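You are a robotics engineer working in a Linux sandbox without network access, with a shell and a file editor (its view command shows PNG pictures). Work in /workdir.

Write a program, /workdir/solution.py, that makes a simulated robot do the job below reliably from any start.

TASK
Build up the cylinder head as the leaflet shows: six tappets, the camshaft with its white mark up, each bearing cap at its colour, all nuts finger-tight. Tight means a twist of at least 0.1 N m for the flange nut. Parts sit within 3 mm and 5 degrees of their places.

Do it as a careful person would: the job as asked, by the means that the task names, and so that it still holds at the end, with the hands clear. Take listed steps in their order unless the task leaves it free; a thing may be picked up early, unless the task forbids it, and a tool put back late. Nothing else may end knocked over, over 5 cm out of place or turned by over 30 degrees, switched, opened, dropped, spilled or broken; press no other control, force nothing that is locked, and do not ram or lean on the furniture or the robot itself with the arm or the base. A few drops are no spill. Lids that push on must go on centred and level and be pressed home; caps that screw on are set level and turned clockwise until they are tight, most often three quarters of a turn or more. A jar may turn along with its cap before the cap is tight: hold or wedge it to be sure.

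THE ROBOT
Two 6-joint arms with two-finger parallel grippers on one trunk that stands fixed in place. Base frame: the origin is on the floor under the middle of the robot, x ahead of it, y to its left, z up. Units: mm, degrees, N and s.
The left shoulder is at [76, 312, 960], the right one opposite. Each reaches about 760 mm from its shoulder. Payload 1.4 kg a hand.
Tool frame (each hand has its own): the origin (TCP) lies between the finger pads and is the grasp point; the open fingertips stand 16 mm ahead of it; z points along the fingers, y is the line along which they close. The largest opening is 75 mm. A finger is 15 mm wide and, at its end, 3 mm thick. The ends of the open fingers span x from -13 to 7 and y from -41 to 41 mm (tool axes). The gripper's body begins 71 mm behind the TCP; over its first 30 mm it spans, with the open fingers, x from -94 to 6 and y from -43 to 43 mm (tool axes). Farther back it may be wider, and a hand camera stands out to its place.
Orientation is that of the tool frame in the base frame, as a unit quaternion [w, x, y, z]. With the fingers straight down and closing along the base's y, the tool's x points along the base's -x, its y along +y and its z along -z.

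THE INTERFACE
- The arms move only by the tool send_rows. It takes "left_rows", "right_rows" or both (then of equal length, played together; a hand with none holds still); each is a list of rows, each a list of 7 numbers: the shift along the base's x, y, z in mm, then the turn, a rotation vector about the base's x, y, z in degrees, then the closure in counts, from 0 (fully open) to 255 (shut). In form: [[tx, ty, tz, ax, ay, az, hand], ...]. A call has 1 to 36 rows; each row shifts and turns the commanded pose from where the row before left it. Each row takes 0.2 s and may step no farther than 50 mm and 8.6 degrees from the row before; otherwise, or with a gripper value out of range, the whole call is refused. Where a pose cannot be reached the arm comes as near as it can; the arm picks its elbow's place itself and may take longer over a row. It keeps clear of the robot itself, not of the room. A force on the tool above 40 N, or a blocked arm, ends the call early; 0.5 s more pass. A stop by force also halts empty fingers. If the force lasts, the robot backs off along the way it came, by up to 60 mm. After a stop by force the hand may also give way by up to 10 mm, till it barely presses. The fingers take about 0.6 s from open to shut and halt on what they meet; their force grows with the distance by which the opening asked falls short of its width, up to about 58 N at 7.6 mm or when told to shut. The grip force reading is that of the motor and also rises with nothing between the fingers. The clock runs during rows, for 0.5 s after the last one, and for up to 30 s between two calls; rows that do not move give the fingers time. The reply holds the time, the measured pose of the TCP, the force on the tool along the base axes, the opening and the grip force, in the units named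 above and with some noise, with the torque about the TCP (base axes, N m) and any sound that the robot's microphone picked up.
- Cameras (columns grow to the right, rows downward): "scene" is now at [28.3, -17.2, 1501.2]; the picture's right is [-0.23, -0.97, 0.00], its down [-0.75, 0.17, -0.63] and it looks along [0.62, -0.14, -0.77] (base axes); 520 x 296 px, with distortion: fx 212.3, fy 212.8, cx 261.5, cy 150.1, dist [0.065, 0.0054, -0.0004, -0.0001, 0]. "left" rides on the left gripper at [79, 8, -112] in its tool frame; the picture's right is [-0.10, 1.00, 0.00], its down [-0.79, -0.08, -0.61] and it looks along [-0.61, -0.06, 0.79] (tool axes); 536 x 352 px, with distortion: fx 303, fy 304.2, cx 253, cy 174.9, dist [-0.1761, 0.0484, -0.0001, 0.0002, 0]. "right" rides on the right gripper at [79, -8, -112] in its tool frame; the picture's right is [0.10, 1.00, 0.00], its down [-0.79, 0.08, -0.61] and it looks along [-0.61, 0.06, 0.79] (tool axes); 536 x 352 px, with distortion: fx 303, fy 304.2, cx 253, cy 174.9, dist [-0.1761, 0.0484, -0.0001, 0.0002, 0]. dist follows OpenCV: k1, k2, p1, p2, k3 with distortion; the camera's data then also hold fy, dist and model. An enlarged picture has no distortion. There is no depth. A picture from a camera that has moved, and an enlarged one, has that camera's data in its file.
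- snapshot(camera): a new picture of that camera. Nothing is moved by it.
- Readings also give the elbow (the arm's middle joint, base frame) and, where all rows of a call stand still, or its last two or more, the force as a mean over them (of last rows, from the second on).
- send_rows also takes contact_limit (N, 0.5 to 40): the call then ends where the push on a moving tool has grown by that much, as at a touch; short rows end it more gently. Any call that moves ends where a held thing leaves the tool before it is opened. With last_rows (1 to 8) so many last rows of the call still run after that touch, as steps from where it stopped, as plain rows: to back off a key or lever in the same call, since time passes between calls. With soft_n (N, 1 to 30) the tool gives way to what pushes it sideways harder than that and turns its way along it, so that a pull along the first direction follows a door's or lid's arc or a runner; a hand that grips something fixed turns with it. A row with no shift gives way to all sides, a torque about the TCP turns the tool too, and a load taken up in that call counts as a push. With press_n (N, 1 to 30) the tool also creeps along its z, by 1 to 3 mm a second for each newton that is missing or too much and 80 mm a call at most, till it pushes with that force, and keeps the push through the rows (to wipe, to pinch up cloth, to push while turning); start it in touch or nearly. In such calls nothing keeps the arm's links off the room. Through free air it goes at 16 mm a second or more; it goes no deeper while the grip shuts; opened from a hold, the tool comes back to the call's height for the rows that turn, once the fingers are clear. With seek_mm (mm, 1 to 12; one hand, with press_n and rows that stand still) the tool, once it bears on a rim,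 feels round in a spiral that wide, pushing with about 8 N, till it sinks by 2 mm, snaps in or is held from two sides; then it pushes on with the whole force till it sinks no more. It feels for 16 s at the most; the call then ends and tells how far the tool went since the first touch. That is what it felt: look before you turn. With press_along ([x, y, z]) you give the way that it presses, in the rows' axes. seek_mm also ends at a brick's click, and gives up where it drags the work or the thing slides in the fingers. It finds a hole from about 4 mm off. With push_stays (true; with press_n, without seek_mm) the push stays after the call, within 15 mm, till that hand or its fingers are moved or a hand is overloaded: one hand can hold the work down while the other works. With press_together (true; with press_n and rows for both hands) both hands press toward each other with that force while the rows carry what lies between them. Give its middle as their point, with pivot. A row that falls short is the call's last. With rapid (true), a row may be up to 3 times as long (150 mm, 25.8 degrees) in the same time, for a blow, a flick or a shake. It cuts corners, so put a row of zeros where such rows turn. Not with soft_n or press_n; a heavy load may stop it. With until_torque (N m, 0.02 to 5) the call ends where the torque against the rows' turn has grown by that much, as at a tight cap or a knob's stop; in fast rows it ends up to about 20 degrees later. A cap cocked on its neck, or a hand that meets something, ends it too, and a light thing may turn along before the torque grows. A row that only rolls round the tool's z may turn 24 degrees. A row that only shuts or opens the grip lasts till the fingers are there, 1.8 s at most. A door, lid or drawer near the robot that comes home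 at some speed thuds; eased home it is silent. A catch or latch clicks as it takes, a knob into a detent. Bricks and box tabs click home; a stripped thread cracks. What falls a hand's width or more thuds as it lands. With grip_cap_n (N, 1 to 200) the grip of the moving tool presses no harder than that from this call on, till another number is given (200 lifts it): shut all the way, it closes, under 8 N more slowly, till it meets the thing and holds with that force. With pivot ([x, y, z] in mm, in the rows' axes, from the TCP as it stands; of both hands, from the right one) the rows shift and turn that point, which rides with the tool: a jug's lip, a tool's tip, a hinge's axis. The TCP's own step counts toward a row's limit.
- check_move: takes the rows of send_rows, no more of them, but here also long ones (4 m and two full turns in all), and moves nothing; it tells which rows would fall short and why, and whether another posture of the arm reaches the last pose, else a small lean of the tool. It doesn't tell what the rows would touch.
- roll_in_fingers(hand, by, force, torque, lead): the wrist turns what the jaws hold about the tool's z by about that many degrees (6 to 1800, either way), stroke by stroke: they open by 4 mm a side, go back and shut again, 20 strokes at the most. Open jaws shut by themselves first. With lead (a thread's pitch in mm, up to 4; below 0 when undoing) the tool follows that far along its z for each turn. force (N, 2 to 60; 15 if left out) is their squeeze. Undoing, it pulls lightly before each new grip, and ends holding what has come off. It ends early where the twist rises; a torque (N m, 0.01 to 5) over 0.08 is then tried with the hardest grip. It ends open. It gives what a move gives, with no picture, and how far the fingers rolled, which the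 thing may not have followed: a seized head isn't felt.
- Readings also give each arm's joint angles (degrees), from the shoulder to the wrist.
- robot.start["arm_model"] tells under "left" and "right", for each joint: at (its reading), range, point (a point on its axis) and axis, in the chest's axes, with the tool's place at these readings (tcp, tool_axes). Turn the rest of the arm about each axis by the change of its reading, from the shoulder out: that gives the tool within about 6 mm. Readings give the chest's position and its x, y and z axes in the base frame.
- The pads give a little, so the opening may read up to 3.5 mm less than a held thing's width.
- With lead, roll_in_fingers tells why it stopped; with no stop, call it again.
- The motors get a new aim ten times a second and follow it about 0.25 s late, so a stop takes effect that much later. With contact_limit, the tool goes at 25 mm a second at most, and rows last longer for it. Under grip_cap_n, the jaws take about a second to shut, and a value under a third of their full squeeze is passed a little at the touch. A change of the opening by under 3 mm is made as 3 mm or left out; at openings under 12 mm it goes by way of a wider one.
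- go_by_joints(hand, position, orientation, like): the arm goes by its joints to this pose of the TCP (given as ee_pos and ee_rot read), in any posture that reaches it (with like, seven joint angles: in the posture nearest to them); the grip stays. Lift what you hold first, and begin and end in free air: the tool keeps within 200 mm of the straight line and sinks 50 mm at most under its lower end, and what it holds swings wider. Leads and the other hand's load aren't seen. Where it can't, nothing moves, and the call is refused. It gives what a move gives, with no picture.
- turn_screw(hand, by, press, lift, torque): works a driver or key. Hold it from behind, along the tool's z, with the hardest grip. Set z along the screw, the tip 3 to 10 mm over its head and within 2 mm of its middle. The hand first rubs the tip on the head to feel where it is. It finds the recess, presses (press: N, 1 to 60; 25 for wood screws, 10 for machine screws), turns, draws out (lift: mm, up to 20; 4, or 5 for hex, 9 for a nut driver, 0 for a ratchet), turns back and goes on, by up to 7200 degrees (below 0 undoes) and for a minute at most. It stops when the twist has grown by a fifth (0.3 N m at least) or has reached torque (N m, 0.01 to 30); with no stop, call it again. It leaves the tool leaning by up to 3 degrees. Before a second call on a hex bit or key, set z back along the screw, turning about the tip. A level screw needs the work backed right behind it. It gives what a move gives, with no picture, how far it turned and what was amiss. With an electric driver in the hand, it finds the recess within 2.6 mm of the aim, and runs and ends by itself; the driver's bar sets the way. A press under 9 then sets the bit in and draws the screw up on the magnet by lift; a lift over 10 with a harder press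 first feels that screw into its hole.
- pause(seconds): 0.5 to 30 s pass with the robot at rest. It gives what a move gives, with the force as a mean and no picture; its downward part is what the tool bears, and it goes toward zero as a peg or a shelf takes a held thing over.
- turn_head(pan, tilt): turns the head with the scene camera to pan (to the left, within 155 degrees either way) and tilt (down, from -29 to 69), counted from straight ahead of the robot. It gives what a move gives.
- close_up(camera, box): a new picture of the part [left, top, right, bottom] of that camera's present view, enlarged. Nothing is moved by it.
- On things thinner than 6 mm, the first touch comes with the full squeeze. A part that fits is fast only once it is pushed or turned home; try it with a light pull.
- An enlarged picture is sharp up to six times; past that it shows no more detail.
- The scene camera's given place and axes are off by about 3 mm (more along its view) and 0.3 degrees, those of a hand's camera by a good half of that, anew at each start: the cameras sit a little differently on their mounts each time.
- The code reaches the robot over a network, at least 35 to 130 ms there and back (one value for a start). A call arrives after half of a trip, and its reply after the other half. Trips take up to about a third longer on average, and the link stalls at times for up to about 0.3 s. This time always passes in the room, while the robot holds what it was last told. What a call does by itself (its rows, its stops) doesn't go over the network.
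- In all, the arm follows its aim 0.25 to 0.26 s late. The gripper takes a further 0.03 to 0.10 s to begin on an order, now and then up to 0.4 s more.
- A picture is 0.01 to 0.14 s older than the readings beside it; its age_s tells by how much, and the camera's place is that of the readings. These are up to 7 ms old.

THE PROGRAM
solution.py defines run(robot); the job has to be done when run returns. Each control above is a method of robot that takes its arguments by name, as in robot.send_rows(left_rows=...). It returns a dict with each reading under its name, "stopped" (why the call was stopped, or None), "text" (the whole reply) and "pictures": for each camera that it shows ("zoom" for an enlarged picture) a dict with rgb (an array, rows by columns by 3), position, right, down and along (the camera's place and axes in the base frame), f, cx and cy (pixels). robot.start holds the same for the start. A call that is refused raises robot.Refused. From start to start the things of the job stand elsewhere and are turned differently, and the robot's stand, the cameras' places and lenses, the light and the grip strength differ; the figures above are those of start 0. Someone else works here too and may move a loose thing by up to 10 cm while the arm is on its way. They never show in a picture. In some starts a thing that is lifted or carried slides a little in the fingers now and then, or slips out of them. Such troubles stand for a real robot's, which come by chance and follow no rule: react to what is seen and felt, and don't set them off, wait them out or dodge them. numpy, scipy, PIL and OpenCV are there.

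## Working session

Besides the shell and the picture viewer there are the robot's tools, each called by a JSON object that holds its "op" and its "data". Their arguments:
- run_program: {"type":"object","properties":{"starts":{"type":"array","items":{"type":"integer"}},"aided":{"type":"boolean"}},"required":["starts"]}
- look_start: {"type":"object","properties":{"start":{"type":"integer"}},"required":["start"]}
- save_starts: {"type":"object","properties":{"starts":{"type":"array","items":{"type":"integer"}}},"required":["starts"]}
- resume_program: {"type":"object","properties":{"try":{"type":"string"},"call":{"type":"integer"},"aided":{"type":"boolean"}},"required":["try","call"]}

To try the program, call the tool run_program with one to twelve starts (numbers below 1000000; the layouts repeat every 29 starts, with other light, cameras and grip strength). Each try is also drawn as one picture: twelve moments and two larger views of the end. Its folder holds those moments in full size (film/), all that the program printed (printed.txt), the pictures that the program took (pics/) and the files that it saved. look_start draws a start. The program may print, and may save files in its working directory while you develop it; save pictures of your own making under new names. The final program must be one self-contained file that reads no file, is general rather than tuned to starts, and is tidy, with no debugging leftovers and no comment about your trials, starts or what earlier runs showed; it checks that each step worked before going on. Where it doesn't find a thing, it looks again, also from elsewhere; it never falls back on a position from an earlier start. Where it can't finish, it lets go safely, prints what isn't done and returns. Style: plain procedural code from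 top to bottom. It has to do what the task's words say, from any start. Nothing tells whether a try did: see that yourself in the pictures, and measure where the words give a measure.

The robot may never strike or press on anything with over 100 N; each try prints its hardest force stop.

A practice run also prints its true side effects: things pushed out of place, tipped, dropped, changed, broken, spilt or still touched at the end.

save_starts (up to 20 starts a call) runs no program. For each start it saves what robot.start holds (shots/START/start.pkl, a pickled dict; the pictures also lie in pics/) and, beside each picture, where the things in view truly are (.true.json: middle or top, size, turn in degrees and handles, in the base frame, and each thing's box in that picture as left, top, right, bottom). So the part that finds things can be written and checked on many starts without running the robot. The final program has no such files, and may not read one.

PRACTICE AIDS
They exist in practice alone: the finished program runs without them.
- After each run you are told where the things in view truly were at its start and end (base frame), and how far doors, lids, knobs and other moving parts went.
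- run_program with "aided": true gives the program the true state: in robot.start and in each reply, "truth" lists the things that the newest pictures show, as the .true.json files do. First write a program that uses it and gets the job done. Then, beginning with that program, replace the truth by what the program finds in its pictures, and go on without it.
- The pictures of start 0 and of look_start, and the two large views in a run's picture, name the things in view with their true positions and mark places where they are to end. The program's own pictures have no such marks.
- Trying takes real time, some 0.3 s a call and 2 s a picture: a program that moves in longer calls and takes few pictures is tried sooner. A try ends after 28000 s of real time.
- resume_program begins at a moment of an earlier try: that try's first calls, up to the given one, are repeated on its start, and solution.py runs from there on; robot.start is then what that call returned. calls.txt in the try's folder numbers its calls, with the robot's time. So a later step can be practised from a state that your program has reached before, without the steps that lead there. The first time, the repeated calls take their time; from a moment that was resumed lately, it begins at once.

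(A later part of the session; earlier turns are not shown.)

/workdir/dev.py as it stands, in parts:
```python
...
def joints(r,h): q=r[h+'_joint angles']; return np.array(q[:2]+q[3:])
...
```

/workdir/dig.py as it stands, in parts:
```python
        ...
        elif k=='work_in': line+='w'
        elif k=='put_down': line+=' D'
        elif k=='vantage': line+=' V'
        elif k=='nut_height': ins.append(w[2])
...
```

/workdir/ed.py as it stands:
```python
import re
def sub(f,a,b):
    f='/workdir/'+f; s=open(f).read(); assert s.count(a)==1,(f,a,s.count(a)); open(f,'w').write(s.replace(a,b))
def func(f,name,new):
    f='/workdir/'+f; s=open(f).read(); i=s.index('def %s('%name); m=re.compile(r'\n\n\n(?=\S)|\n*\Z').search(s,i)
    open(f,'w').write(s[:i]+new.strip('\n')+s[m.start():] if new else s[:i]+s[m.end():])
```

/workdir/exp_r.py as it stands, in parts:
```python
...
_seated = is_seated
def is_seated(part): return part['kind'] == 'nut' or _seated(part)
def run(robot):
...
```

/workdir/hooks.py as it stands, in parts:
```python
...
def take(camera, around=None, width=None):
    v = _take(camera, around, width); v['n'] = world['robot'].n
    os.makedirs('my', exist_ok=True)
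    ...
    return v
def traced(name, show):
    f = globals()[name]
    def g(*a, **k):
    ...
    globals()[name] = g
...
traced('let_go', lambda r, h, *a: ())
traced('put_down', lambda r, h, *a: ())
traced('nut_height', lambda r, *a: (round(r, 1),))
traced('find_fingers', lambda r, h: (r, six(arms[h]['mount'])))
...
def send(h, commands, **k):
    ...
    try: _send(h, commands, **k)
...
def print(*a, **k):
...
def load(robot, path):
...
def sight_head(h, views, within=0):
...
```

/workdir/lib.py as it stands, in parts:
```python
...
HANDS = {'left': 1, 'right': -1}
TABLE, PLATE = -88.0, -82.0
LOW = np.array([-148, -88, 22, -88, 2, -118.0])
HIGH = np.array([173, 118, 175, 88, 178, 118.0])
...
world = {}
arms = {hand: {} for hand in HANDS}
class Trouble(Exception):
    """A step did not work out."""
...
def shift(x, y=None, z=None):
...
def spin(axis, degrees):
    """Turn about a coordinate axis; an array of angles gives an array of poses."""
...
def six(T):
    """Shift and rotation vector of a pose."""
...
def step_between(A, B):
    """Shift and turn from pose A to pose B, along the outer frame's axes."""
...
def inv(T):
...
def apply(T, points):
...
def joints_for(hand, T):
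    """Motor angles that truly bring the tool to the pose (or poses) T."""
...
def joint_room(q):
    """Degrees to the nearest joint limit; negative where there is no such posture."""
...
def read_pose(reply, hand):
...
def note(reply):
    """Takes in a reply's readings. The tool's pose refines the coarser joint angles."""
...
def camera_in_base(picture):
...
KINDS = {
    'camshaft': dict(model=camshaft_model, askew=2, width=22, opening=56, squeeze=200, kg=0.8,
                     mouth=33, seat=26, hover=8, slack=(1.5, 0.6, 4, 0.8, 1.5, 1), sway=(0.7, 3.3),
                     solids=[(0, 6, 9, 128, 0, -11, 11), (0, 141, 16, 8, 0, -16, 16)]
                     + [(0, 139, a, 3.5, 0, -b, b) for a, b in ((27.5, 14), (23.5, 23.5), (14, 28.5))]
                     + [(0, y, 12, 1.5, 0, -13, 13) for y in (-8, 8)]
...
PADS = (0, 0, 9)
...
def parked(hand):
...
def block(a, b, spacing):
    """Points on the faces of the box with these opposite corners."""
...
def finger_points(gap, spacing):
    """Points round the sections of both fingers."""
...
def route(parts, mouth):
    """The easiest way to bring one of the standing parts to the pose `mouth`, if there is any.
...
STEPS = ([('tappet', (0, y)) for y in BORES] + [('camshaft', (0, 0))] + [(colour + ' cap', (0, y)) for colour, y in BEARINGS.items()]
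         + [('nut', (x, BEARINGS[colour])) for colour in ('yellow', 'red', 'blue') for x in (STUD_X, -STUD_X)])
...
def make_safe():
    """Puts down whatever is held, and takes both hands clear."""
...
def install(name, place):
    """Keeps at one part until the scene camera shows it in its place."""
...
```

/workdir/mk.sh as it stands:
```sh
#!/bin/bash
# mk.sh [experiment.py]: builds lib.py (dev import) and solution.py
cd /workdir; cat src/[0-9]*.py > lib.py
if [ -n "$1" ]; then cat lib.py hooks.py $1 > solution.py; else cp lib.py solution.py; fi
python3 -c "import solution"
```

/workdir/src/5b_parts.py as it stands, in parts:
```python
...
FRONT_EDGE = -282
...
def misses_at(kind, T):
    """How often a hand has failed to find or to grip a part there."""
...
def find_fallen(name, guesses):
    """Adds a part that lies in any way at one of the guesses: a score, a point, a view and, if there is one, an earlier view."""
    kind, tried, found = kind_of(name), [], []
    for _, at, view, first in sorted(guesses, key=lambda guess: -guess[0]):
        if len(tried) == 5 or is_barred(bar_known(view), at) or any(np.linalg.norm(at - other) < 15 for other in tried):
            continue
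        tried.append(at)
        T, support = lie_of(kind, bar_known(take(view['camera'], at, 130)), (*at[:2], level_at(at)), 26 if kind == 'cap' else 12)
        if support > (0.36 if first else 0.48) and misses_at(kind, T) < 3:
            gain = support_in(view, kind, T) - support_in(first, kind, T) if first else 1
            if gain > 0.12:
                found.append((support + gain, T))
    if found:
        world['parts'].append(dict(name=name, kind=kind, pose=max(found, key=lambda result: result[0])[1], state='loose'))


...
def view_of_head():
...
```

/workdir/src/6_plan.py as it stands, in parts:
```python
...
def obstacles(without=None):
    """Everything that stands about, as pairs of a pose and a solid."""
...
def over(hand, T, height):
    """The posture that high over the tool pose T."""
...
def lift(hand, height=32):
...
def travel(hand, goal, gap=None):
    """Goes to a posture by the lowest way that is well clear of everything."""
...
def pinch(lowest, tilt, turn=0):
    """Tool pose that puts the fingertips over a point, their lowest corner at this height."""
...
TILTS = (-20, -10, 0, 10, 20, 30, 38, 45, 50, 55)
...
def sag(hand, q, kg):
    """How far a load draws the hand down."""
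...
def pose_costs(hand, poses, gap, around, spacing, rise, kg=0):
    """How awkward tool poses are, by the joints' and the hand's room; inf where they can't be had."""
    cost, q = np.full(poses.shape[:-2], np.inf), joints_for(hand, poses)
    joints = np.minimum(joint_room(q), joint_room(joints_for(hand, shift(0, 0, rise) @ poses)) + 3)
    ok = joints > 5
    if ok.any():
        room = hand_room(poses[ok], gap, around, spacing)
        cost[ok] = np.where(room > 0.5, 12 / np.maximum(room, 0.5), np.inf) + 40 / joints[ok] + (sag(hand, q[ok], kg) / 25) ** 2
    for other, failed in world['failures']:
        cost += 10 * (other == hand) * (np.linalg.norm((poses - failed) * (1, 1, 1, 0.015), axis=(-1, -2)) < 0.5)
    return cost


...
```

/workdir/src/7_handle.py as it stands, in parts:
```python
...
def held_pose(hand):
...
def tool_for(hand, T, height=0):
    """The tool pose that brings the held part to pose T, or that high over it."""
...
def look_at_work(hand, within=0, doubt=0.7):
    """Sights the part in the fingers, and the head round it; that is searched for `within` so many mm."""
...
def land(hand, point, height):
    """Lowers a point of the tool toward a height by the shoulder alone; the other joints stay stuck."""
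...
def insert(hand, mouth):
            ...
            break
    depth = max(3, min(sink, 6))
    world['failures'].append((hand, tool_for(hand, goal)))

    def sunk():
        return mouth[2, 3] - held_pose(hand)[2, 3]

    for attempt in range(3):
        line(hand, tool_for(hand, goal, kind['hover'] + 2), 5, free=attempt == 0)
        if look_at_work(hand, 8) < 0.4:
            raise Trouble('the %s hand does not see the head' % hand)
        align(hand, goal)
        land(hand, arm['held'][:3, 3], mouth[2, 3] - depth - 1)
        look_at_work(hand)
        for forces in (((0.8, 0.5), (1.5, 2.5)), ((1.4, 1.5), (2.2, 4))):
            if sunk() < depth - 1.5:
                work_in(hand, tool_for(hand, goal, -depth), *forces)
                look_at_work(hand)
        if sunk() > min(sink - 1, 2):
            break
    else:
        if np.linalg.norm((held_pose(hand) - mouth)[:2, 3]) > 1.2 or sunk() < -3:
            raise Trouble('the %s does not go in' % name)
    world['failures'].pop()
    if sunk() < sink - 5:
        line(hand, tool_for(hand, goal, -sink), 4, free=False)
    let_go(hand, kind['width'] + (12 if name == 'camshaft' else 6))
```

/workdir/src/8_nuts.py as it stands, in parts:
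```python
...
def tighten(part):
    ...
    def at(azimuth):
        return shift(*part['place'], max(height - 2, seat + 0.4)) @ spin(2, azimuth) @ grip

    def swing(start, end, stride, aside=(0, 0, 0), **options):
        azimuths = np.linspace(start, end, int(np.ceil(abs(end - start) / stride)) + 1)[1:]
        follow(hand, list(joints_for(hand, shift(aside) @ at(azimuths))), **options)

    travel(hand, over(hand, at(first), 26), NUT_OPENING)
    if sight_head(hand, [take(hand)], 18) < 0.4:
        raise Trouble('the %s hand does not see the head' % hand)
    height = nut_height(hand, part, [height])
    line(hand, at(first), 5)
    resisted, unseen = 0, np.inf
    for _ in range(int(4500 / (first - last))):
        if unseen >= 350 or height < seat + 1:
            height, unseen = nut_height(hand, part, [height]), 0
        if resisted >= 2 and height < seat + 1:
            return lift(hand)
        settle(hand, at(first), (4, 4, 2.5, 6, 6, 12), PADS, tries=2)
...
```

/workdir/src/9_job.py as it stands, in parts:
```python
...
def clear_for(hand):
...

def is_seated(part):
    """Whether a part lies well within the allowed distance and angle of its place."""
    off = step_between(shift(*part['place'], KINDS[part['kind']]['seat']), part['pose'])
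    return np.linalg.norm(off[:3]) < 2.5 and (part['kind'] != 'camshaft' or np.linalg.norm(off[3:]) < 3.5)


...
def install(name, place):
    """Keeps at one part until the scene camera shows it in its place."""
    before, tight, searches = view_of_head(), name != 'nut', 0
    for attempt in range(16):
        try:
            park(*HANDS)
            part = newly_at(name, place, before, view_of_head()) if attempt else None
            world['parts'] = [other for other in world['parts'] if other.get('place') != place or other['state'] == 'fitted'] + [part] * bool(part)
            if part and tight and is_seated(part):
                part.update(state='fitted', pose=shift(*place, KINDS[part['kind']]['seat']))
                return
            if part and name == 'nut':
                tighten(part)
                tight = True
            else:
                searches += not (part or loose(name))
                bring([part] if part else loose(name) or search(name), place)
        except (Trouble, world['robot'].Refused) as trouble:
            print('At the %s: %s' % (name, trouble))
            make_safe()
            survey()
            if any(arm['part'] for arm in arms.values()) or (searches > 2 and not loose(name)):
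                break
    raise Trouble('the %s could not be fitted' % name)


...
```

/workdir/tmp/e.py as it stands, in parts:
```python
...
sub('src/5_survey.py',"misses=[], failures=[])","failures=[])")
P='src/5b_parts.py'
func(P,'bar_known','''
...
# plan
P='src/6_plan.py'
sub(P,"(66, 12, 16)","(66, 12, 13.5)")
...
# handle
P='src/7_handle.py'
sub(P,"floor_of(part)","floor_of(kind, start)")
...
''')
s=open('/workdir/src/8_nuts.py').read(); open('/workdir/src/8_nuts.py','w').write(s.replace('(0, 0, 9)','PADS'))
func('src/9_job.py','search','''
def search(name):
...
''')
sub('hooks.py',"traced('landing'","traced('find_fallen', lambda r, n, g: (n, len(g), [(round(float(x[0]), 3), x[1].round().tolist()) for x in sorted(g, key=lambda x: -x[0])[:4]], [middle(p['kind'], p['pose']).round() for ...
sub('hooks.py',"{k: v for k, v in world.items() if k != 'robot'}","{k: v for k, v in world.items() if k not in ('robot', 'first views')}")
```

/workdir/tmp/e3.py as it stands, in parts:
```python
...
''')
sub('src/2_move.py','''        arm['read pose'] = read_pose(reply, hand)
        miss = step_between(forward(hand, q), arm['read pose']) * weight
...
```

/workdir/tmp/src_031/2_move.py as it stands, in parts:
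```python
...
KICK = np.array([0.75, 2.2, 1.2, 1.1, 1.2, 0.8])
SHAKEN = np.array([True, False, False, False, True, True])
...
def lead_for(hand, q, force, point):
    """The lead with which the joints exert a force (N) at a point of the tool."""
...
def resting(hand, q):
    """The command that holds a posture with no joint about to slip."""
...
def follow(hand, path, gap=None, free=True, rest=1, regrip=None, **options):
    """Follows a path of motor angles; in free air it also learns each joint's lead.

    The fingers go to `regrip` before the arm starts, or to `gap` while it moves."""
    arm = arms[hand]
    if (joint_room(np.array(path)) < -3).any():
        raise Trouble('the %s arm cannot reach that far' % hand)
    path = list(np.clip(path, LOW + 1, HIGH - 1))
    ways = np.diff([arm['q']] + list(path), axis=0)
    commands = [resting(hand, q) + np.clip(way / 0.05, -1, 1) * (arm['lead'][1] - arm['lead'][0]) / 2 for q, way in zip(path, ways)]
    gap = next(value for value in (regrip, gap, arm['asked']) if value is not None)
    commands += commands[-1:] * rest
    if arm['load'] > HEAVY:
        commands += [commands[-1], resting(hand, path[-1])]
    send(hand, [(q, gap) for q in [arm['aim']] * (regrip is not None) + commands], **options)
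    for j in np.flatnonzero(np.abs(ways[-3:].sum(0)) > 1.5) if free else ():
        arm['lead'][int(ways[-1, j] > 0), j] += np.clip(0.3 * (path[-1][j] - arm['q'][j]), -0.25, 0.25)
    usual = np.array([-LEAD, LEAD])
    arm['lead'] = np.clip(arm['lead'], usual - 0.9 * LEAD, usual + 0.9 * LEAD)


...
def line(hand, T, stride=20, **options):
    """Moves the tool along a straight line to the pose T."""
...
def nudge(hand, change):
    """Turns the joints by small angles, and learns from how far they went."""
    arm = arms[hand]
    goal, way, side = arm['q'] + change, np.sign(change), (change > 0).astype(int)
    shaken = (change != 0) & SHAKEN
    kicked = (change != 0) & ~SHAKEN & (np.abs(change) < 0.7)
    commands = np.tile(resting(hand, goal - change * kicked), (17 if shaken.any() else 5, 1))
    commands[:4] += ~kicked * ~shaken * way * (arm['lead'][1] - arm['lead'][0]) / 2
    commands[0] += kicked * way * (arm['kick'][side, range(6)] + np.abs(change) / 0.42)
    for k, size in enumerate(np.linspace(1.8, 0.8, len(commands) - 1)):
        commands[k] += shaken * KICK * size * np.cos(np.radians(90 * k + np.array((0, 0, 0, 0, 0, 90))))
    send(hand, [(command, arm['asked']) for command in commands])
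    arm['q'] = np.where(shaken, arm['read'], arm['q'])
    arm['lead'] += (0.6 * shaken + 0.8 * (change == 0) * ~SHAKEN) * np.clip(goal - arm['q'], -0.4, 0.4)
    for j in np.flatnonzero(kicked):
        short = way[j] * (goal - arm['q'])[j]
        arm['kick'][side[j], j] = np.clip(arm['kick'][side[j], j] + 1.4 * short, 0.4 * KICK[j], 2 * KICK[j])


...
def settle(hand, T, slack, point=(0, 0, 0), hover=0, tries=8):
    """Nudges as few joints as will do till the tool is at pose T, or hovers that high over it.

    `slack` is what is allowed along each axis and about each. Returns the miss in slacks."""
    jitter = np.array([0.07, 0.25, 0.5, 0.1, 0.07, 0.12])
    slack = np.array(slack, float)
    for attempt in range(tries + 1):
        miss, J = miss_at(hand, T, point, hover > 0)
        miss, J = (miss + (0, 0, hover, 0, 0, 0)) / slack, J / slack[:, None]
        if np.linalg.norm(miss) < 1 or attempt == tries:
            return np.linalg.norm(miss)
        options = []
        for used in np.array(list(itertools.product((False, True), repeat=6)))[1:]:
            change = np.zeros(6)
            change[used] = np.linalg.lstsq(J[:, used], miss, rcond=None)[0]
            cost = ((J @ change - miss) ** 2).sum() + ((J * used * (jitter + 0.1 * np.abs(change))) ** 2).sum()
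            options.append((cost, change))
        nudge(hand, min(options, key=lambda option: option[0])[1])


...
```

View /workdir/tmp/a.png

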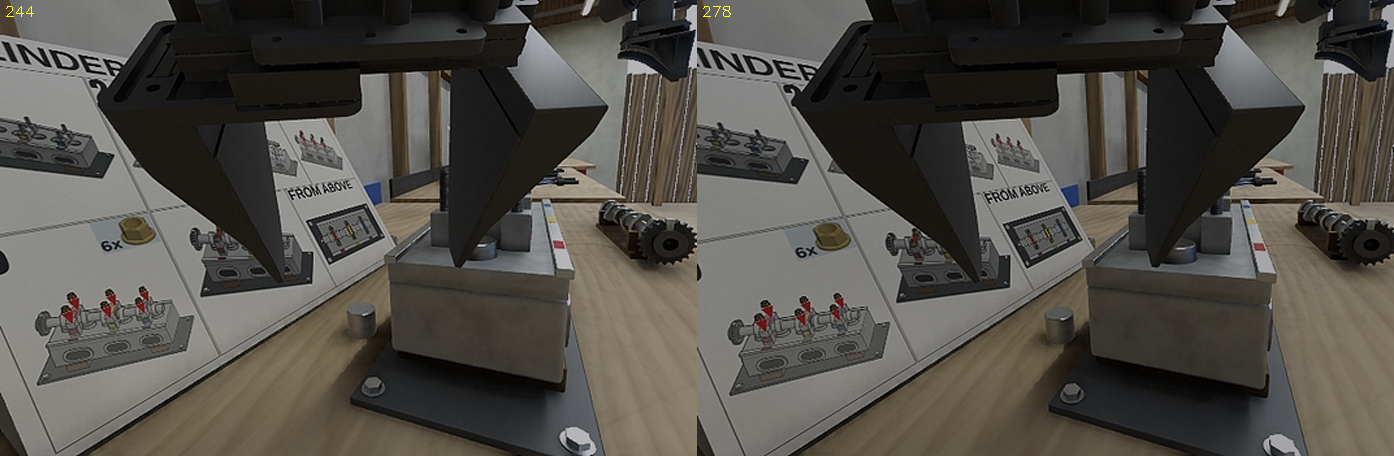

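```bash
cd /workdir && cp -r src tmp/src_033 && cat > tmp/e1.py <<'E'
from ed import *
sub('src/2_move.py','''    if (joint_room(np.array(path)) < -3).any():
        raise Trouble('the %s arm cannot reach that far' % hand)
    path = list(np.clip(path, LOW + 1, HIGH - 1))
''','''    wanted, path = path, list(np.clip(path, np.minimum(LOW + 1, arm['q']), np.maximum(HIGH - 1, arm['q'])))
    if not (np.abs(np.subtract(wanted, path)) < 4).all():
        raise Trouble('the %s arm cannot reach that far' % hand)
''')
sub('src/2_move.py','''    arm['lead'] += (0.6 * shaken + 0.8 * (change == 0) * ~SHAKEN) * np.clip(goal - arm['q'], -0.4, 0.4)
    for j in np.flatnonzero(kicked):
        short = way[j] * (goal - arm['q'])[j]
        arm['kick'][side[j], j] = np.clip(arm['kick'][side[j], j] + 1.4 * short, 0.4 * KICK[j], 2 * KICK[j])
''','''    for j, (short, went) in enumerate(zip(goal - arm['q'], arm['q'] - goal + change)):
        if SHAKEN[j]:
            arm['lead'][:, j] += 0.6 * shaken[j] * np.clip(short, -0.4, 0.4)
        elif not change[j] or (kicked[j] and way[j] * went < -0.1):
            arm['lead'][:, j] -= 0.8 * np.clip(went, -0.4, 0.4)
        elif kicked[j]:
            arm['kick'][side[j], j] = np.clip(arm['kick'][side[j], j] + 1.4 * way[j] * short, 0.4 * KICK[j], 2 * KICK[j])
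        else:
            arm['lead'][:, j] += np.roll((0.6, 0.3), side[j]) * np.clip(short, -0.8, 0.8)
''')
sub('src/2_move.py','''            options.append((cost, change))''','''            options.append((cost + min(joint_room(arms[hand]['q'] + change), 0) ** 2, change))''')
sub('src/6_plan.py','''        cost[ok] = np.where(room > 0.5, 12 / np.maximum(room, 0.5), np.inf) + 40 / joints[ok] + (sag(hand, q[ok], kg) / 25) ** 2
''','''        stretch = np.maximum(45 - q[ok, 2], 0) ** 2 / 30 + (sag(hand, q[ok], kg) / 25) ** 2
        cost[ok] = np.where(room > 0.5, 12 / np.maximum(room, 0.5), np.inf) + 40 / joints[ok] + stretch
''')
func('src/7_handle.py','work_in','''
def work_in(hand, T, point, first, last, sway=(1, 1)):
    """Bears down toward tool pose T and pushes a point of the tool round in a widening circle.

    `first` and `last` give the sideways and the downward force at the start and at the end."""
    arm, q = arms[hand], joints_for(hand, T)
    centre = resting(hand, q) + np.eye(6)[1] * (arm['lead'][1, 1] - arm['lead'][0, 1]) / 2
    pushes = [(sway[0] * side * np.cos(k), sway[1] * side * np.sin(k), -down) for k, (side, down) in enumerate(np.linspace(first, last, 19))]
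    send(hand, [(centre + lead_for(hand, q, push, point), arm['asked']) for push in pushes + [(0, 0, -last[1])] * 2])
''')
sub('src/7_handle.py','''    def sunk():
        return mouth[2, 3] - held_pose(hand)[2, 3]

''','''    def sunk():
        return mouth[2, 3] - held_pose(hand)[2, 3]

    def centred():
        return np.linalg.norm((held_pose(hand) - mouth)[:2, 3]) < 1.3

''')
sub('src/7_handle.py',"kind['hover'] + 2), 5,","kind['hover'] + 6), 5,")
sub('src/7_handle.py','''                work_in(hand, tool_for(hand, goal, -depth), *forces)
                look_at_work(hand)
        if sunk() > min(sink - 1, 2):
            break
    else:
        if np.linalg.norm((held_pose(hand) - mouth)[:2, 3]) > 1.2 or sunk() < -3:
''','''                work_in(hand, tool_for(hand, goal, -depth), arm['held'][:3, 3], *forces, kind['sway'])
                look_at_work(hand)
        if sunk() > (min(sink - 1, 2) if centred() else 3.5):
            break
    else:
        if not centred() or sunk() < -3:
''')
sub('src/7_handle.py',"            if sunk() < depth - 1.5:","            if sunk() < (depth - 1.5 if centred() else max(depth - 1.5, 3.5)):")
s=open('/workdir/src/7_handle.py').read().rstrip('\n')+'''


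def press_home(part, force):
    """Presses with shut fingers on a part that has stuck on its way down."""
    kind = KINDS[part['kind']]
    top, proud = shift(*part['place'], kind['seat'] + kind['solids'][0][6]), part['pose'][2, 3] - kind['seat']
    ways = np.array([top @ spin(2, np.arange(0, 360, 10)) @ pinch(-1, tilt) for tilt in TILTS])
    costs = {hand: pose_costs(hand, ways, 0, obstacles(part), 2, 30) + np.abs(TILTS)[:, None] / 10 for hand in HANDS}
    hand = min(HANDS, key=lambda hand: costs[hand].min())
    if not np.isfinite(costs[hand].min()):
        raise Trouble('no hand can press on the %s' % part['name'])
    T = ways.reshape(-1, 4, 4)[costs[hand].argmin()]
    clear_for(hand)
    travel(hand, over(hand, T, proud + 35), 0)
    find_head_again(hand)
    line(hand, shift(0, 0, proud + 14) @ T, 5)
    sight_head(hand, [take(hand)], 8)
    settle(hand, shift(0, 0, proud) @ T, (2, 2, 4, 6, 6, 15), PADS, 8, 4)
    land(hand, PADS, apply(T, PADS)[2] + proud - 2)
    work_in(hand, T, PADS, (0.3 * force, 0.6 * force), (0.5 * force, force))
    lift(hand)
'''
open('/workdir/src/7_handle.py','w').write(s)
s=open('/workdir/src/5_survey.py').read().rstrip('\n')+'''


def find_head_again(hand):
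    if sight_head(hand, [take(hand)], 18) < 0.4:
        raise Trouble('the %s hand does not see the head' % hand)
'''
open('/workdir/src/5_survey.py','w').write(s)
sub('src/8_nuts.py','''    if sight_head(hand, [take(hand)], 18) < 0.4:
        raise Trouble('the %s hand does not see the head' % hand)
''','''    find_head_again(hand)
''')
sub('src/9_job.py','''def is_seated(part):
    """Whether a part lies well within the allowed distance and angle of its place."""
    off = step_between(shift(*part['place'], KINDS[part['kind']]['seat']), part['pose'])
    return np.linalg.norm(off[:3]) < 2.5 and''','''def is_seated(part, within):
    """Whether a part is seen to lie within that distance of its place, and the camshaft with its mark up."""
    off = step_between(shift(*part['place'], KINDS[part['kind']]['seat']), part['pose'])
    return np.linalg.norm(off[:3]) < within and''')
sub('src/9_job.py',"    before, tight, searches = view_of_head(), name != 'nut', 0","    before, tight, searches, presses = view_of_head(), name != 'nut', 0, 0")
sub('src/9_job.py',"is_seated(part):\n                part.update","is_seated(part, 2.5 + presses / 2):\n                part.update")
sub('src/9_job.py','''                tight = True
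            else:''','''                tight = True
            elif part and name != 'camshaft' and part['pose'][2, 3] < KINDS[part['kind']]['mouth'] - 2 and presses < 4:
                presses += 1
                press_home(part, 3 + 3 * presses)
            else:''')
sub('src/5b_parts.py',"        if support > (0.36 if first else 0.48) and misses_at(kind, T) < 3:","        if support > (0.36 if first else 0.48) and T[0, 3] > FRONT_EDGE + 10 and misses_at(kind, T) < 3:")
sub('exp_r.py',"def is_seated(part): return part['kind'] == 'nut' or _seated(part)","def is_seated(part, w): return part['kind'] == 'nut' or _seated(part, w)")
sub('hooks.py',"traced('put_down', lambda r, h, *a: ())","traced('put_down', lambda r, h, *a: ())\ntraced('press_home', lambda r, p, f: (f,))")
sub('dig.py',"        elif k=='put_down': line+=' D'","        elif k=='put_down': line+=' D'\n        elif k=='press_home': line+=' P'")
E
./py tmp/e1.py; cat tmp/r.py; cat tmp/feas.py | head -30; ls runs/033_start109/states runs/033_start58/states; head -c 600 runs/033_start109/calls.txt; cat exp_p.py | head -20
```

```text
from tmp.feas import *
only=os.environ.get('K')
for s in map(int,sys.argv[1:]):
    setup(s); t0=time.time(); out=''
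    for kind,places in (('tappet',[(0,y) for y in BORES]),('camshaft',[(0,0)]),('cap',[(0,80),(0,0),(0,-80)]),('nut',[(x,y) for y in (0,80,-80) for x in (24,-24)])):
      out+=' '+kind[:3]+':'
      for pl in places:
        m=shift(*pl,KINDS[kind]['mouth']); o=' '
        ps=[p for p in world['parts'] if p['kind']==kind and p['state']=='loose']
        if only and kind not in only:
            if ps: ps[0].update(state='fitted',pose=shift(*pl,KINDS[kind]['seat']),place=pl)
            continue
        for k in range(2):
          if not ps: o+='none'; break
          try: p,h,turn,g,spot=route(ps,m)
          except Trouble as e: o+='FAIL%s'%[(*p['pose'][:2,3].round().tolist(),round(heading(p['pose']))) for p in ps]; p=ps[0]; p.update(pose=free_spots(p)[0],moved=True) if kind!='camshaft' else 0; continue
          o+='%s%d'%(h[0],tilt_of(g))
          if spot is None:
            arms[h].update(part=p,held=inv(g)); T,sink=attitude_for(h,m); arms[h]['part']=None
            c=grip_costs(h,p,m,'fit',[(g,sink,0)])[0][0]
            o+='@%d'%heading(T)+('s%d'%sink if sink!=SINKS[kind][0][0] else '')+('(%d)'%c if c>8 else '')
            p.update(state='fitted',pose=shift(*pl,KINDS[kind]['seat']),place=pl); break
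          p.update(pose=spot,moved=True)
        if kind=='nut' and p['state']=='fitted':
            try: r=stroke_for(p); o+='/%d'%(r[2]-r[3])
            except Trouble as e: o+='/FAIL'
        out+=o
    print(s,HEADS[s],out,'%.0fs'%(time.time()-t0),flush=True)
from dv import *
import time,sys,os
HEADS=[(625,-50),(525,-100),(475,0),(525,0),(525,50),(575,0),(575,0),(525,-100),(475,-50),(475,-50),(475,0),(475,-150),(525,0),(475,-50),(475,-50),(575,-50),(475,-50),(525,-100),(475,0),(525,-50),(425,-100),(525,100),(525,0),(525,-100),(475,-50),(475,-50),(525,-100),(525,50),(475,-150)]
HID={8:(105,61),13:(126,67),20:(108,37)}
def startview(s):
    p=pickle.load(open(f'/workdir/shots/{s}/start.pkl','rb'))['pictures']['scene']
    K=np.array([[p['f'],0,p['cx']],[0,p['fy'],p['cy']],[0,0,1]]); K2=np.array([[2*p['f'],0,2*p['cx']],[0,2*p['f'],2*p['cy']],[0,0,1]])
    m=cv2.initUndistortRectifyMap(K,np.array(p['dist']),None,K2,(1040,592),cv2.CV_32FC1)
    return finish(dict(camera='scene',f=2*p['f'],centre=K2[:2,2],rgb=cv2.remap(np.asarray(p['rgb']),*m,cv2.INTER_CUBIC),pose=world['base']@camera_in_base(p)))
LF=pickle.load(open('tmp/lf.pkl','rb')) if os.path.exists('tmp/lf.pkl') else {}
def setup(s):
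    world.update(base=shift(-HEADS[s][0],-HEADS[s][1],-829),parts=[],misses=[],failures=[])
    world['fixtures']={'robot':(world['base'],ROBOT_SOLIDS)}
    if s not in LF:
        lib.take=lambda *a:startview(s); find_leaflet(); LF[s]=world['fixtures'].get('leaflet'); pickle.dump(LF,open('tmp/lf.pkl','wb'))
    world['fixtures']['leaflet']=LF[s] or (shift(170,0,TABLE),LEAFLET_SOLIDS)
    for h,a in arms.items(): a.update(errors=ERROR_MEAN*0,load=0,part=None,mount=shift(79,0,-112))
    for t in truths(s):
        k=[k for k in ('camshaft','tappet','nut','cap') if k in t['name']]
        if k:
            k=k[0]; p=apply(world['base'],t['centre']); world['parts'].append(dict(kind=k,name=k,state='loose',pose=shift(p[0],p[1],TABLE+35*(k=='camshaft'))@spin(2,t['yaw']+{'cap':90,'camshaft':90}.get(k,0))@shift(0,-14*(k=='camshaft'),0)))
            if k=='camshaft': world['fixtures']['cradle']=(shift(*world['parts'][-1]['pose'][:2,3],TABLE)@spin(2,t['yaw']+90),CRADLE_SOLIDS)
    if sum(p['kind']=='tappet' for p in world['parts'])<6: world['parts'].append(dict(kind='tappet',name='tappet',state='loose',pose=shift(*HID.get(s,(110,55)),TABLE)))
def tilt_of(T): return round(np.degrees(np.arctan2(-T[2,0],-T[2,2])))
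if __name__=='__main__':
    for s in range(29):
        setup(s); print(s,HEADS[s],LF[s] and six(LF[s][0])[[0,1,5]].round(),[sum(k in t['name'] for t in truths(s)) for k in KINDS],end=' | ')
        if s%4==3: print()
runs/033_start109/states:
0036.pkl
0066.pkl
0102.pkl
0132.pkl
0169.pkl

runs/033_start58/states:
0034.pkl
1 1.5 s go_by_joints
2 3.3 s go_by_joints
3 4.5 s turn_head
4 4.5 s close_up
5 4.7 s close_up
6 4.8 s close_up
7 5.1 s close_up
8 5.9 s close_up
9 6.0 s close_up
10 6.1 s close_up
11 6.2 s close_up
12 6.3 s close_up
13 6.5 s close_up
14 9.1 s close_up
15 12.9 s send_rows
16 13.7 s send_rows
17 14.5 s send_rows
18 14.6 s close_up
19 17.2 s send_rows
20 18.0 s send_rows
21 18.1 s close_up
22 19.2 s send_rows
23 23.0 s send_rows
24 23.8 s send_rows
25 24.6 s go_by_joints
26 24.7 s close_up
27 28.6 s send_rows
28 29.4 s send_rows
29 29.5 s close_up
30 32.0 s send_rows
31 32.8 s send_rows
32 32.9 sSTEPS[:] = [('camshaft', (0, 0)), ('red cap', (0, 80))]
```

```bash
cd /workdir && cat > mkres.py <<'E'
# mkres.py RUN_startS state step [steps]: experiment that goes on from a moment with both arms parked
import sys
run,st,k=sys.argv[1:4]; n=int(sys.argv[4]) if len(sys.argv)>4 else 1
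open('/workdir/exp_t.py','w').write('''
def run(robot):
    load(robot, '/workdir/runs/%s/states/%04d.pkl')
    world['failures'] = []
    for h in HANDS: arms[h]['aim'] = parked(h)
    note(robot.pause(seconds=0.5))
    v = pickle.load(open('/workdir/runs/%s/my/%04d.pkl', 'rb')); v['rgb'] = v['rgb'].astype('f4') / 255
    v.update(smooth=cv2.GaussianBlur(np.sqrt(v['rgb']), (0, 0), .7), barred=np.zeros(v['rgb'].shape[:2], 'u1'))
    queue, real, _bring = [v], view_of_head, bring
    globals()['view_of_head'] = lambda: queue.pop() if queue else real()
    skip = [%s]
    globals()['bring'] = lambda *a: skip.pop() if skip else _bring(*a)
    try:
        for name, place in STEPS[%s:%s + %d]: install(name, place)
    except Trouble as e: print('Giving up', e); make_safe()
'''%(run,int(st),run,int(st)+1,'0'*('skip' in sys.argv),k,k,n))
E
python3 mkres.py 033_start109 169 4 1 skip; ./mk.sh exp_t.py; sed -n 197,204p runs/033_start109/calls.txt; sed -n 62,68p runs/033_start58/calls.txt
```

```text
197 290.8 s send_rows
198 292.4 s send_rows
199 293.5 s send_rows
200 298.3 s send_rows
201 299.1 s send_rows
202 299.9 s go_by_joints
203 300.0 s close_up
204 304.6 s close_up
62 74.8 s send_rows
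63 76.3 s send_rows
64 80.5 s send_rows
65 81.3 s send_rows
66 82.1 s go_by_joints
67 82.2 s close_up
68 84.9 s close_up
```

{"op": "resume_program", "data": {"try": "033_start109", "call": 203}}

```text
start 109: the program ran to its end; ended at 331 s after 17 calls; force stops 0; side effects: none; picture: runs/034_start109/film.png
truly, at the start (base frame, mm): bucket tappet middle [451.0, 192.0, 752.0], turned 42.0 degrees; bucket tappet middle [436.0, 248.0, 752.0], turned -58.0 degrees; bucket tappet middle [466.0, 326.0, 752.0], turned -142.0 degrees; bucket tappet middle [545.0, 206.0, 752.0], turned 158.0 degrees; bucket tappet middle [549.0, 270.0, 752.0], turned -77.0 degrees; bucket tappet middle [593.0, 354.0, 752.0], turned -56.0 degrees; camshaft middle [360.0, -175.0, 775.0], turned -99.0 degrees; red-marked bearing cap middle [610.0, -351.0, 749.0], turned -35.0 degrees; yellow-marked bearing cap middle [503.0, -317.0, 749.0], turned -4.0 degrees; flange nut middle [324.0, 144.0, 745.0], turned -29.0 degrees; flange nut middle [320.0, 255.0, 745.0], turned 154.0 degrees; flange nut middle [339.0, 327.0, 745.0], turned -6.0 degrees; flange nut middle [298.0, 36.0, 745.0], turned -62.0 degrees; flange nut middle [496.0, 244.0, 745.0], turned 45.0 degrees; flange nut middle [338.0, 215.0, 745.0], turned -7.0 degrees; camshaft cradle middle [358.0, -189.0, 757.0], turned -99.0 degrees
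truly, at the end (base frame, mm): bucket tappet middle [525.0, -20.0, 828.0], turned 74.0 degrees; bucket tappet middle [436.0, 248.0, 752.0], turned -58.0 degrees; bucket tappet middle [525.0, 60.0, 828.0], turned 128.0 degrees; bucket tappet middle [525.0, -60.0, 828.0], turned 169.0 degrees; bucket tappet middle [525.0, 20.0, 828.0], turned -136.0 degrees; bucket tappet middle [525.0, 100.0, 828.0], turned -126.0 degrees; camshaft middle [360.0, -175.0, 775.0], turned -99.0 degrees; red-marked bearing cap middle [610.0, -351.0, 749.0], turned -35.0 degrees; yellow-marked bearing cap middle [503.0, -317.0, 749.0], turned -4.0 degrees; blue-marked bearing cap middle [726.0, -232.0, 749.0], turned 20.0 degrees; flange nut middle [324.0, 144.0, 745.0], turned -29.0 degrees; flange nut middle [320.0, 255.0, 745.0], turned 154.0 degrees; flange nut middle [339.0, 327.0, 745.0], turned -6.0 degrees; flange nut middle [298.0, 36.0, 745.0], turned -62.0 degrees; flange nut middle [496.0, 244.0, 745.0], turned 45.0 degrees; flange nut middle [338.0, 215.0, 745.0], turned -7.0 degrees
```

```bash
cd /workdir && python3 - <<'E'
from ed import *
sub('tmp/r.py','''          try: p,h,turn,g,spot=route(ps,m)
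          except Trouble as e: o+=''','''          r=route(ps,m)
          if r: p,h,turn,g,spot=r; spot=spot[0] if spot else None
          else: o+=''')
sub('tmp/r.py',"+('(%d)'%c if c>8 else '')","+('(%d q%d)'%(c,joints_for(h,T@g)[2]) if c>8 else '')")
sub('tmp/feas.py',"20:(108,37)}","20:(110,34),21:(102,76)}")
E
(./py tmp/r.py 0 5 22 > tmp/o1.txt & ./py tmp/r.py 6 15 21 > tmp/o2.txt; wait); sed -i 's/cut -c1-260/cut -c1-${C:-260}/' py; cat tmp/o1.txt tmp/o2.txt
```

```text
0 (625, -50)  tap: l55@-69(10 q46) l45@-50s4(15 q53) r45@50s4(15 q57) l30r45@70(17 q35) l45r38@50s4(16 q56) l50r50@70(12 q39) cam: r20@0(11 q43) cap: r20l45@0 r55r45@0 none nut: r45@20/60 r38@20/60 l45@-19(9 q37)/40 l38@-30/40 l20r38@20/60 l20r30@20/120 16s
5 (575, 0)  tap: l-20@90 l38@-50s4(15 q72) l45@-90(10 q41) l30r45@90(10 q41) l45@-50s4(11 q54) l45r-20@-90 cam: l20@0 cap: r45l30@0 r38@0 r50r30@0 nut: l38@-30(9 q37)/60 l30@-30/120 l38@-19/50 l30@-19/60 r38@20/120 l20r30@20/120 18s
22 (525, 0)  tap: l-10@90 l10@-90(16 q35) l38@-90 r38@90 l38@-50s4(10 q61) l30r-10@-90 cam: l30@0 cap: r45l20@0 r30@0 FAIL[(201.0, -232.0, 110)]r20@0 nut: l30@-30/120 r30@29/120 l30@-19/45 l20@-30/60 r30@20/120 r30@29/120 20s
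6 (575, 0)  tap: l-20@90 l38@-50s4(15 q72) l45@-90(10 q41) l30r45@90(10 q41) l45@-50s4(11 q54) l50r-20@-90 cam: l20@0 cap: r30l30@0 r38@0 r55r30@0 nut: r38@29(9 q37)/60 l30@-30/120 l38@-19/50 l30@-19/60 r38@20/120 r30@20/120 17s
15 (575, -50)  tap: l45@-90 r38@50s4(11 q50) l45@-69(13 q51) l30r38@90(9 q41) l45@-40s4(17 q38) l30r-10@-90 cam: r20@0 cap: r45@0 r38@0 r55r30@0 nut: r38@20/60 r38@29/120 l38@-30/50 l30@-30/50 r38@20/120 l20r20@20/120 17s
21 (525, 100)  tap: l0@90 l0@-90 l0@90 l38l10@-90(10 q43) l45l-10@70(11 q38) FAIL[(102.0, 76.0, 0)]r45@90 cam: l30@0 cap: r30l20@0 r10l20@0 r55l30@0 nut: l30@-19/120 l20@-19/120 l20@-10/50 l20@-19/60 l30@-30/120 l20@-30/120 31s
```

```bash
cd /workdir && ls runs/033_start108/film | head -20; python3 - <<'E'
import cv2,glob
fs=sorted(glob.glob('runs/033_start108/film/*')); print(cv2.imread(fs[3]).shape)
E
cat > tmp/cam.py <<'E'
from dv import *
# scene pictures at the start with the model of the hand drawn in
ims=[]
for s,h in ((0,'right'),(3,'right'),(7,'right')):
    st=pickle.load(open(f'shots/{s}/start.pkl','rb')); p=st['pictures']['scene']
    K=np.array([[p['f'],0,p['cx']],[0,p['fy'],p['cy']],[0,0,1]]); T=read_pose(st,h); C=camera_in_base(p); M=camera_in_base(st['pictures'][h])
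    def P(x): return cv2.projectPoints(apply(inv(C),x),np.zeros(3),np.zeros(3),K,np.array(p['dist']))[0][:,0]
    im=cv2.resize(np.asarray(p['rgb'])[:,:,::-1],None,fx=4,fy=4,interpolation=cv2.INTER_CUBIC)
    for u in P(apply(M,list(itertools.product((-14,14),(-14,14),(-27,1))))): cv2.circle(im,tuple(((u+.5)*4).astype(int).tolist()),2,(0,255,0),-1)
    c=(P(M[None,:3,3])[0]+.5)*4; ims.append(cv2.getRectSubPix(im,(400,400),(float(c[0]),float(c[1]))))
cv2.imwrite('tmp/a.png',np.hstack(ims))
E
./py tmp/cam.py
```

```text
00_0s.png
01_24s.png
02_51s.png
03_78s.png
04_100s.png
05_135s.png
06_158s.png
07_200s.png
08_250s.png
09_312s.png
10_391s.png
11_459s.png
(400, 640, 3)
```

View /workdir/tmp/a.png

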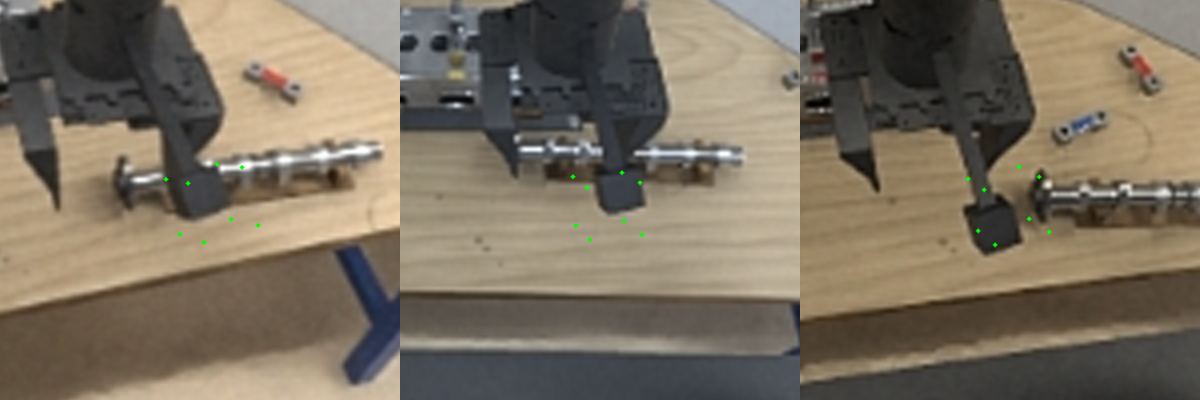

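```bash
cd /workdir && cat > tmp/h21.py <<'E'
from dv import *
st=sorted(glob.glob('runs/033_start108/states/*.pkl'))[-1]
w,a=pickle.load(open(st,'rb')); world.update(w); world['parts']=[]
for h in HANDS: arms[h].update(a[h])
world['fixtures']['leaflet']=(world['fixtures']['leaflet'][0],[(100 + 0.29 * z, 0, 100 - 0.29 * z, 213, 0, 0, z + 3) for z in range(0, 263, 3)])
P=dict(name='tappet',kind='tappet',pose=shift(102,76,TABLE),state='loose'); around=obstacles(P)
def signed(points,around):
    room=np.full(len(points),30.)
    for T,(x,y,a,b,r,bo,top) in around:
        l=points-apply(T,(x,y,top)); f=np.abs(l[...,:2]@T[:2,:2])-(a,b)
        d=np.linalg.norm(np.maximum(f,0),axis=-1)+np.minimum(f.max(-1),0)-r
        room=np.minimum(room,np.where((d>0)&(l[...,2]>0),np.hypot(d,l[...,2]),np.maximum(d,l[...,2])).min(1))
    return np.minimum(room,points[...,2].min(1)-TABLE)
h='left'; M=arms[h]['mount']; print(six(M))
parts=dict(body=block((-94, -43, -101), (6, 43, -71), 6), bracket=apply(spin(2,5.8),block((0, -6, -140), (75, 6, -120), 4)), cam=apply(M, block((-13, -13, -26), (13, 13, 1), 4)),fing=finger_points(36,4))
az=np.arange(-100,40,5.)
for tilt in (22,25,28,32,36,40,45,50,55,60):
    G=pinch(17,tilt); T=P['pose']@spin(2,az)@G; q=joints_for(h,T); ok=np.isfinite(q).all(1)&(joint_room(q)>0)
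    if not ok.any(): continue
    R=np.array([signed(apply(T[ok],p),around) for p in parts.values()]); b=np.argsort(-R.min(0))[:4]
    print(tilt,*['az %d %s q%d|'%(az[ok][k],R[:,k].round().astype(int),q[ok][k,2]) for k in b])
E
./py tmp/h21.py | tr -s ' '
```

```text
[ 78.46 7.72 -111.68 -28.51 -31.29 91.81]
22 az -10 [7 3 2 5] q29| az -15 [5 9 7 2] q29| az -20 [ 4 15 7 1] q29| az -25 [ 4 22 7 0] q27|
25 az -10 [3 2 1 1] q44| az -20 [ 2 15 1 -1] q43| az 15 [ 2 12 1 -1] q37| az -15 [ 2 8 1 -1] q44|
28 az -25 [ 0 16 -1 -5] q52| az -60 [ 0 30 30 -6] q29| az -45 [ 0 30 30 -6] q44| az -55 [ 0 30 30 -6] q36|
32 az -70 [-3 30 30 -6] q22| az -65 [-3 30 30 -8] q34| az -60 [-3 30 30 -9] q41| az -55 [-3 30 30 -9] q47|
36 az -70 [-4 30 30 -8] q35| az -65 [ -3 30 30 -10] q44| az -20 [ -4 -3 -11 -11] q71| az -60 [ -3 30 30 -12] q50|
40 az -75 [-5 30 30 -9] q31| az -70 [-5 30 30 -9] q43| az -65 [ -5 30 30 -11] q51| az -60 [ -5 30 30 -14] q57|
45 az -75 [-6 30 30 -8] q39| az -70 [ -9 30 30 -10] q50| az -65 [-10 30 30 -14] q58| az -60 [-10 30 30 -16] q64|
50 az -80 [-4 30 29 -4] q28| az -75 [-7 30 29 -7] q45| az -70 [ -9 30 29 -11] q56| az -65 [-11 30 29 -15] q63|
55 az -80 [-4 30 15 -4] q34| az -75 [-6 30 15 -7] q50| az -70 [ -8 30 15 -12] q60| az -65 [-12 30 15 -14] q68|
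60 az -80 [-3 24 0 -4] q38| az -75 [-4 24 0 -7] q54| az -70 [ -8 24 0 -11] q65| az -65 [-12 24 0 -15] q73|
```

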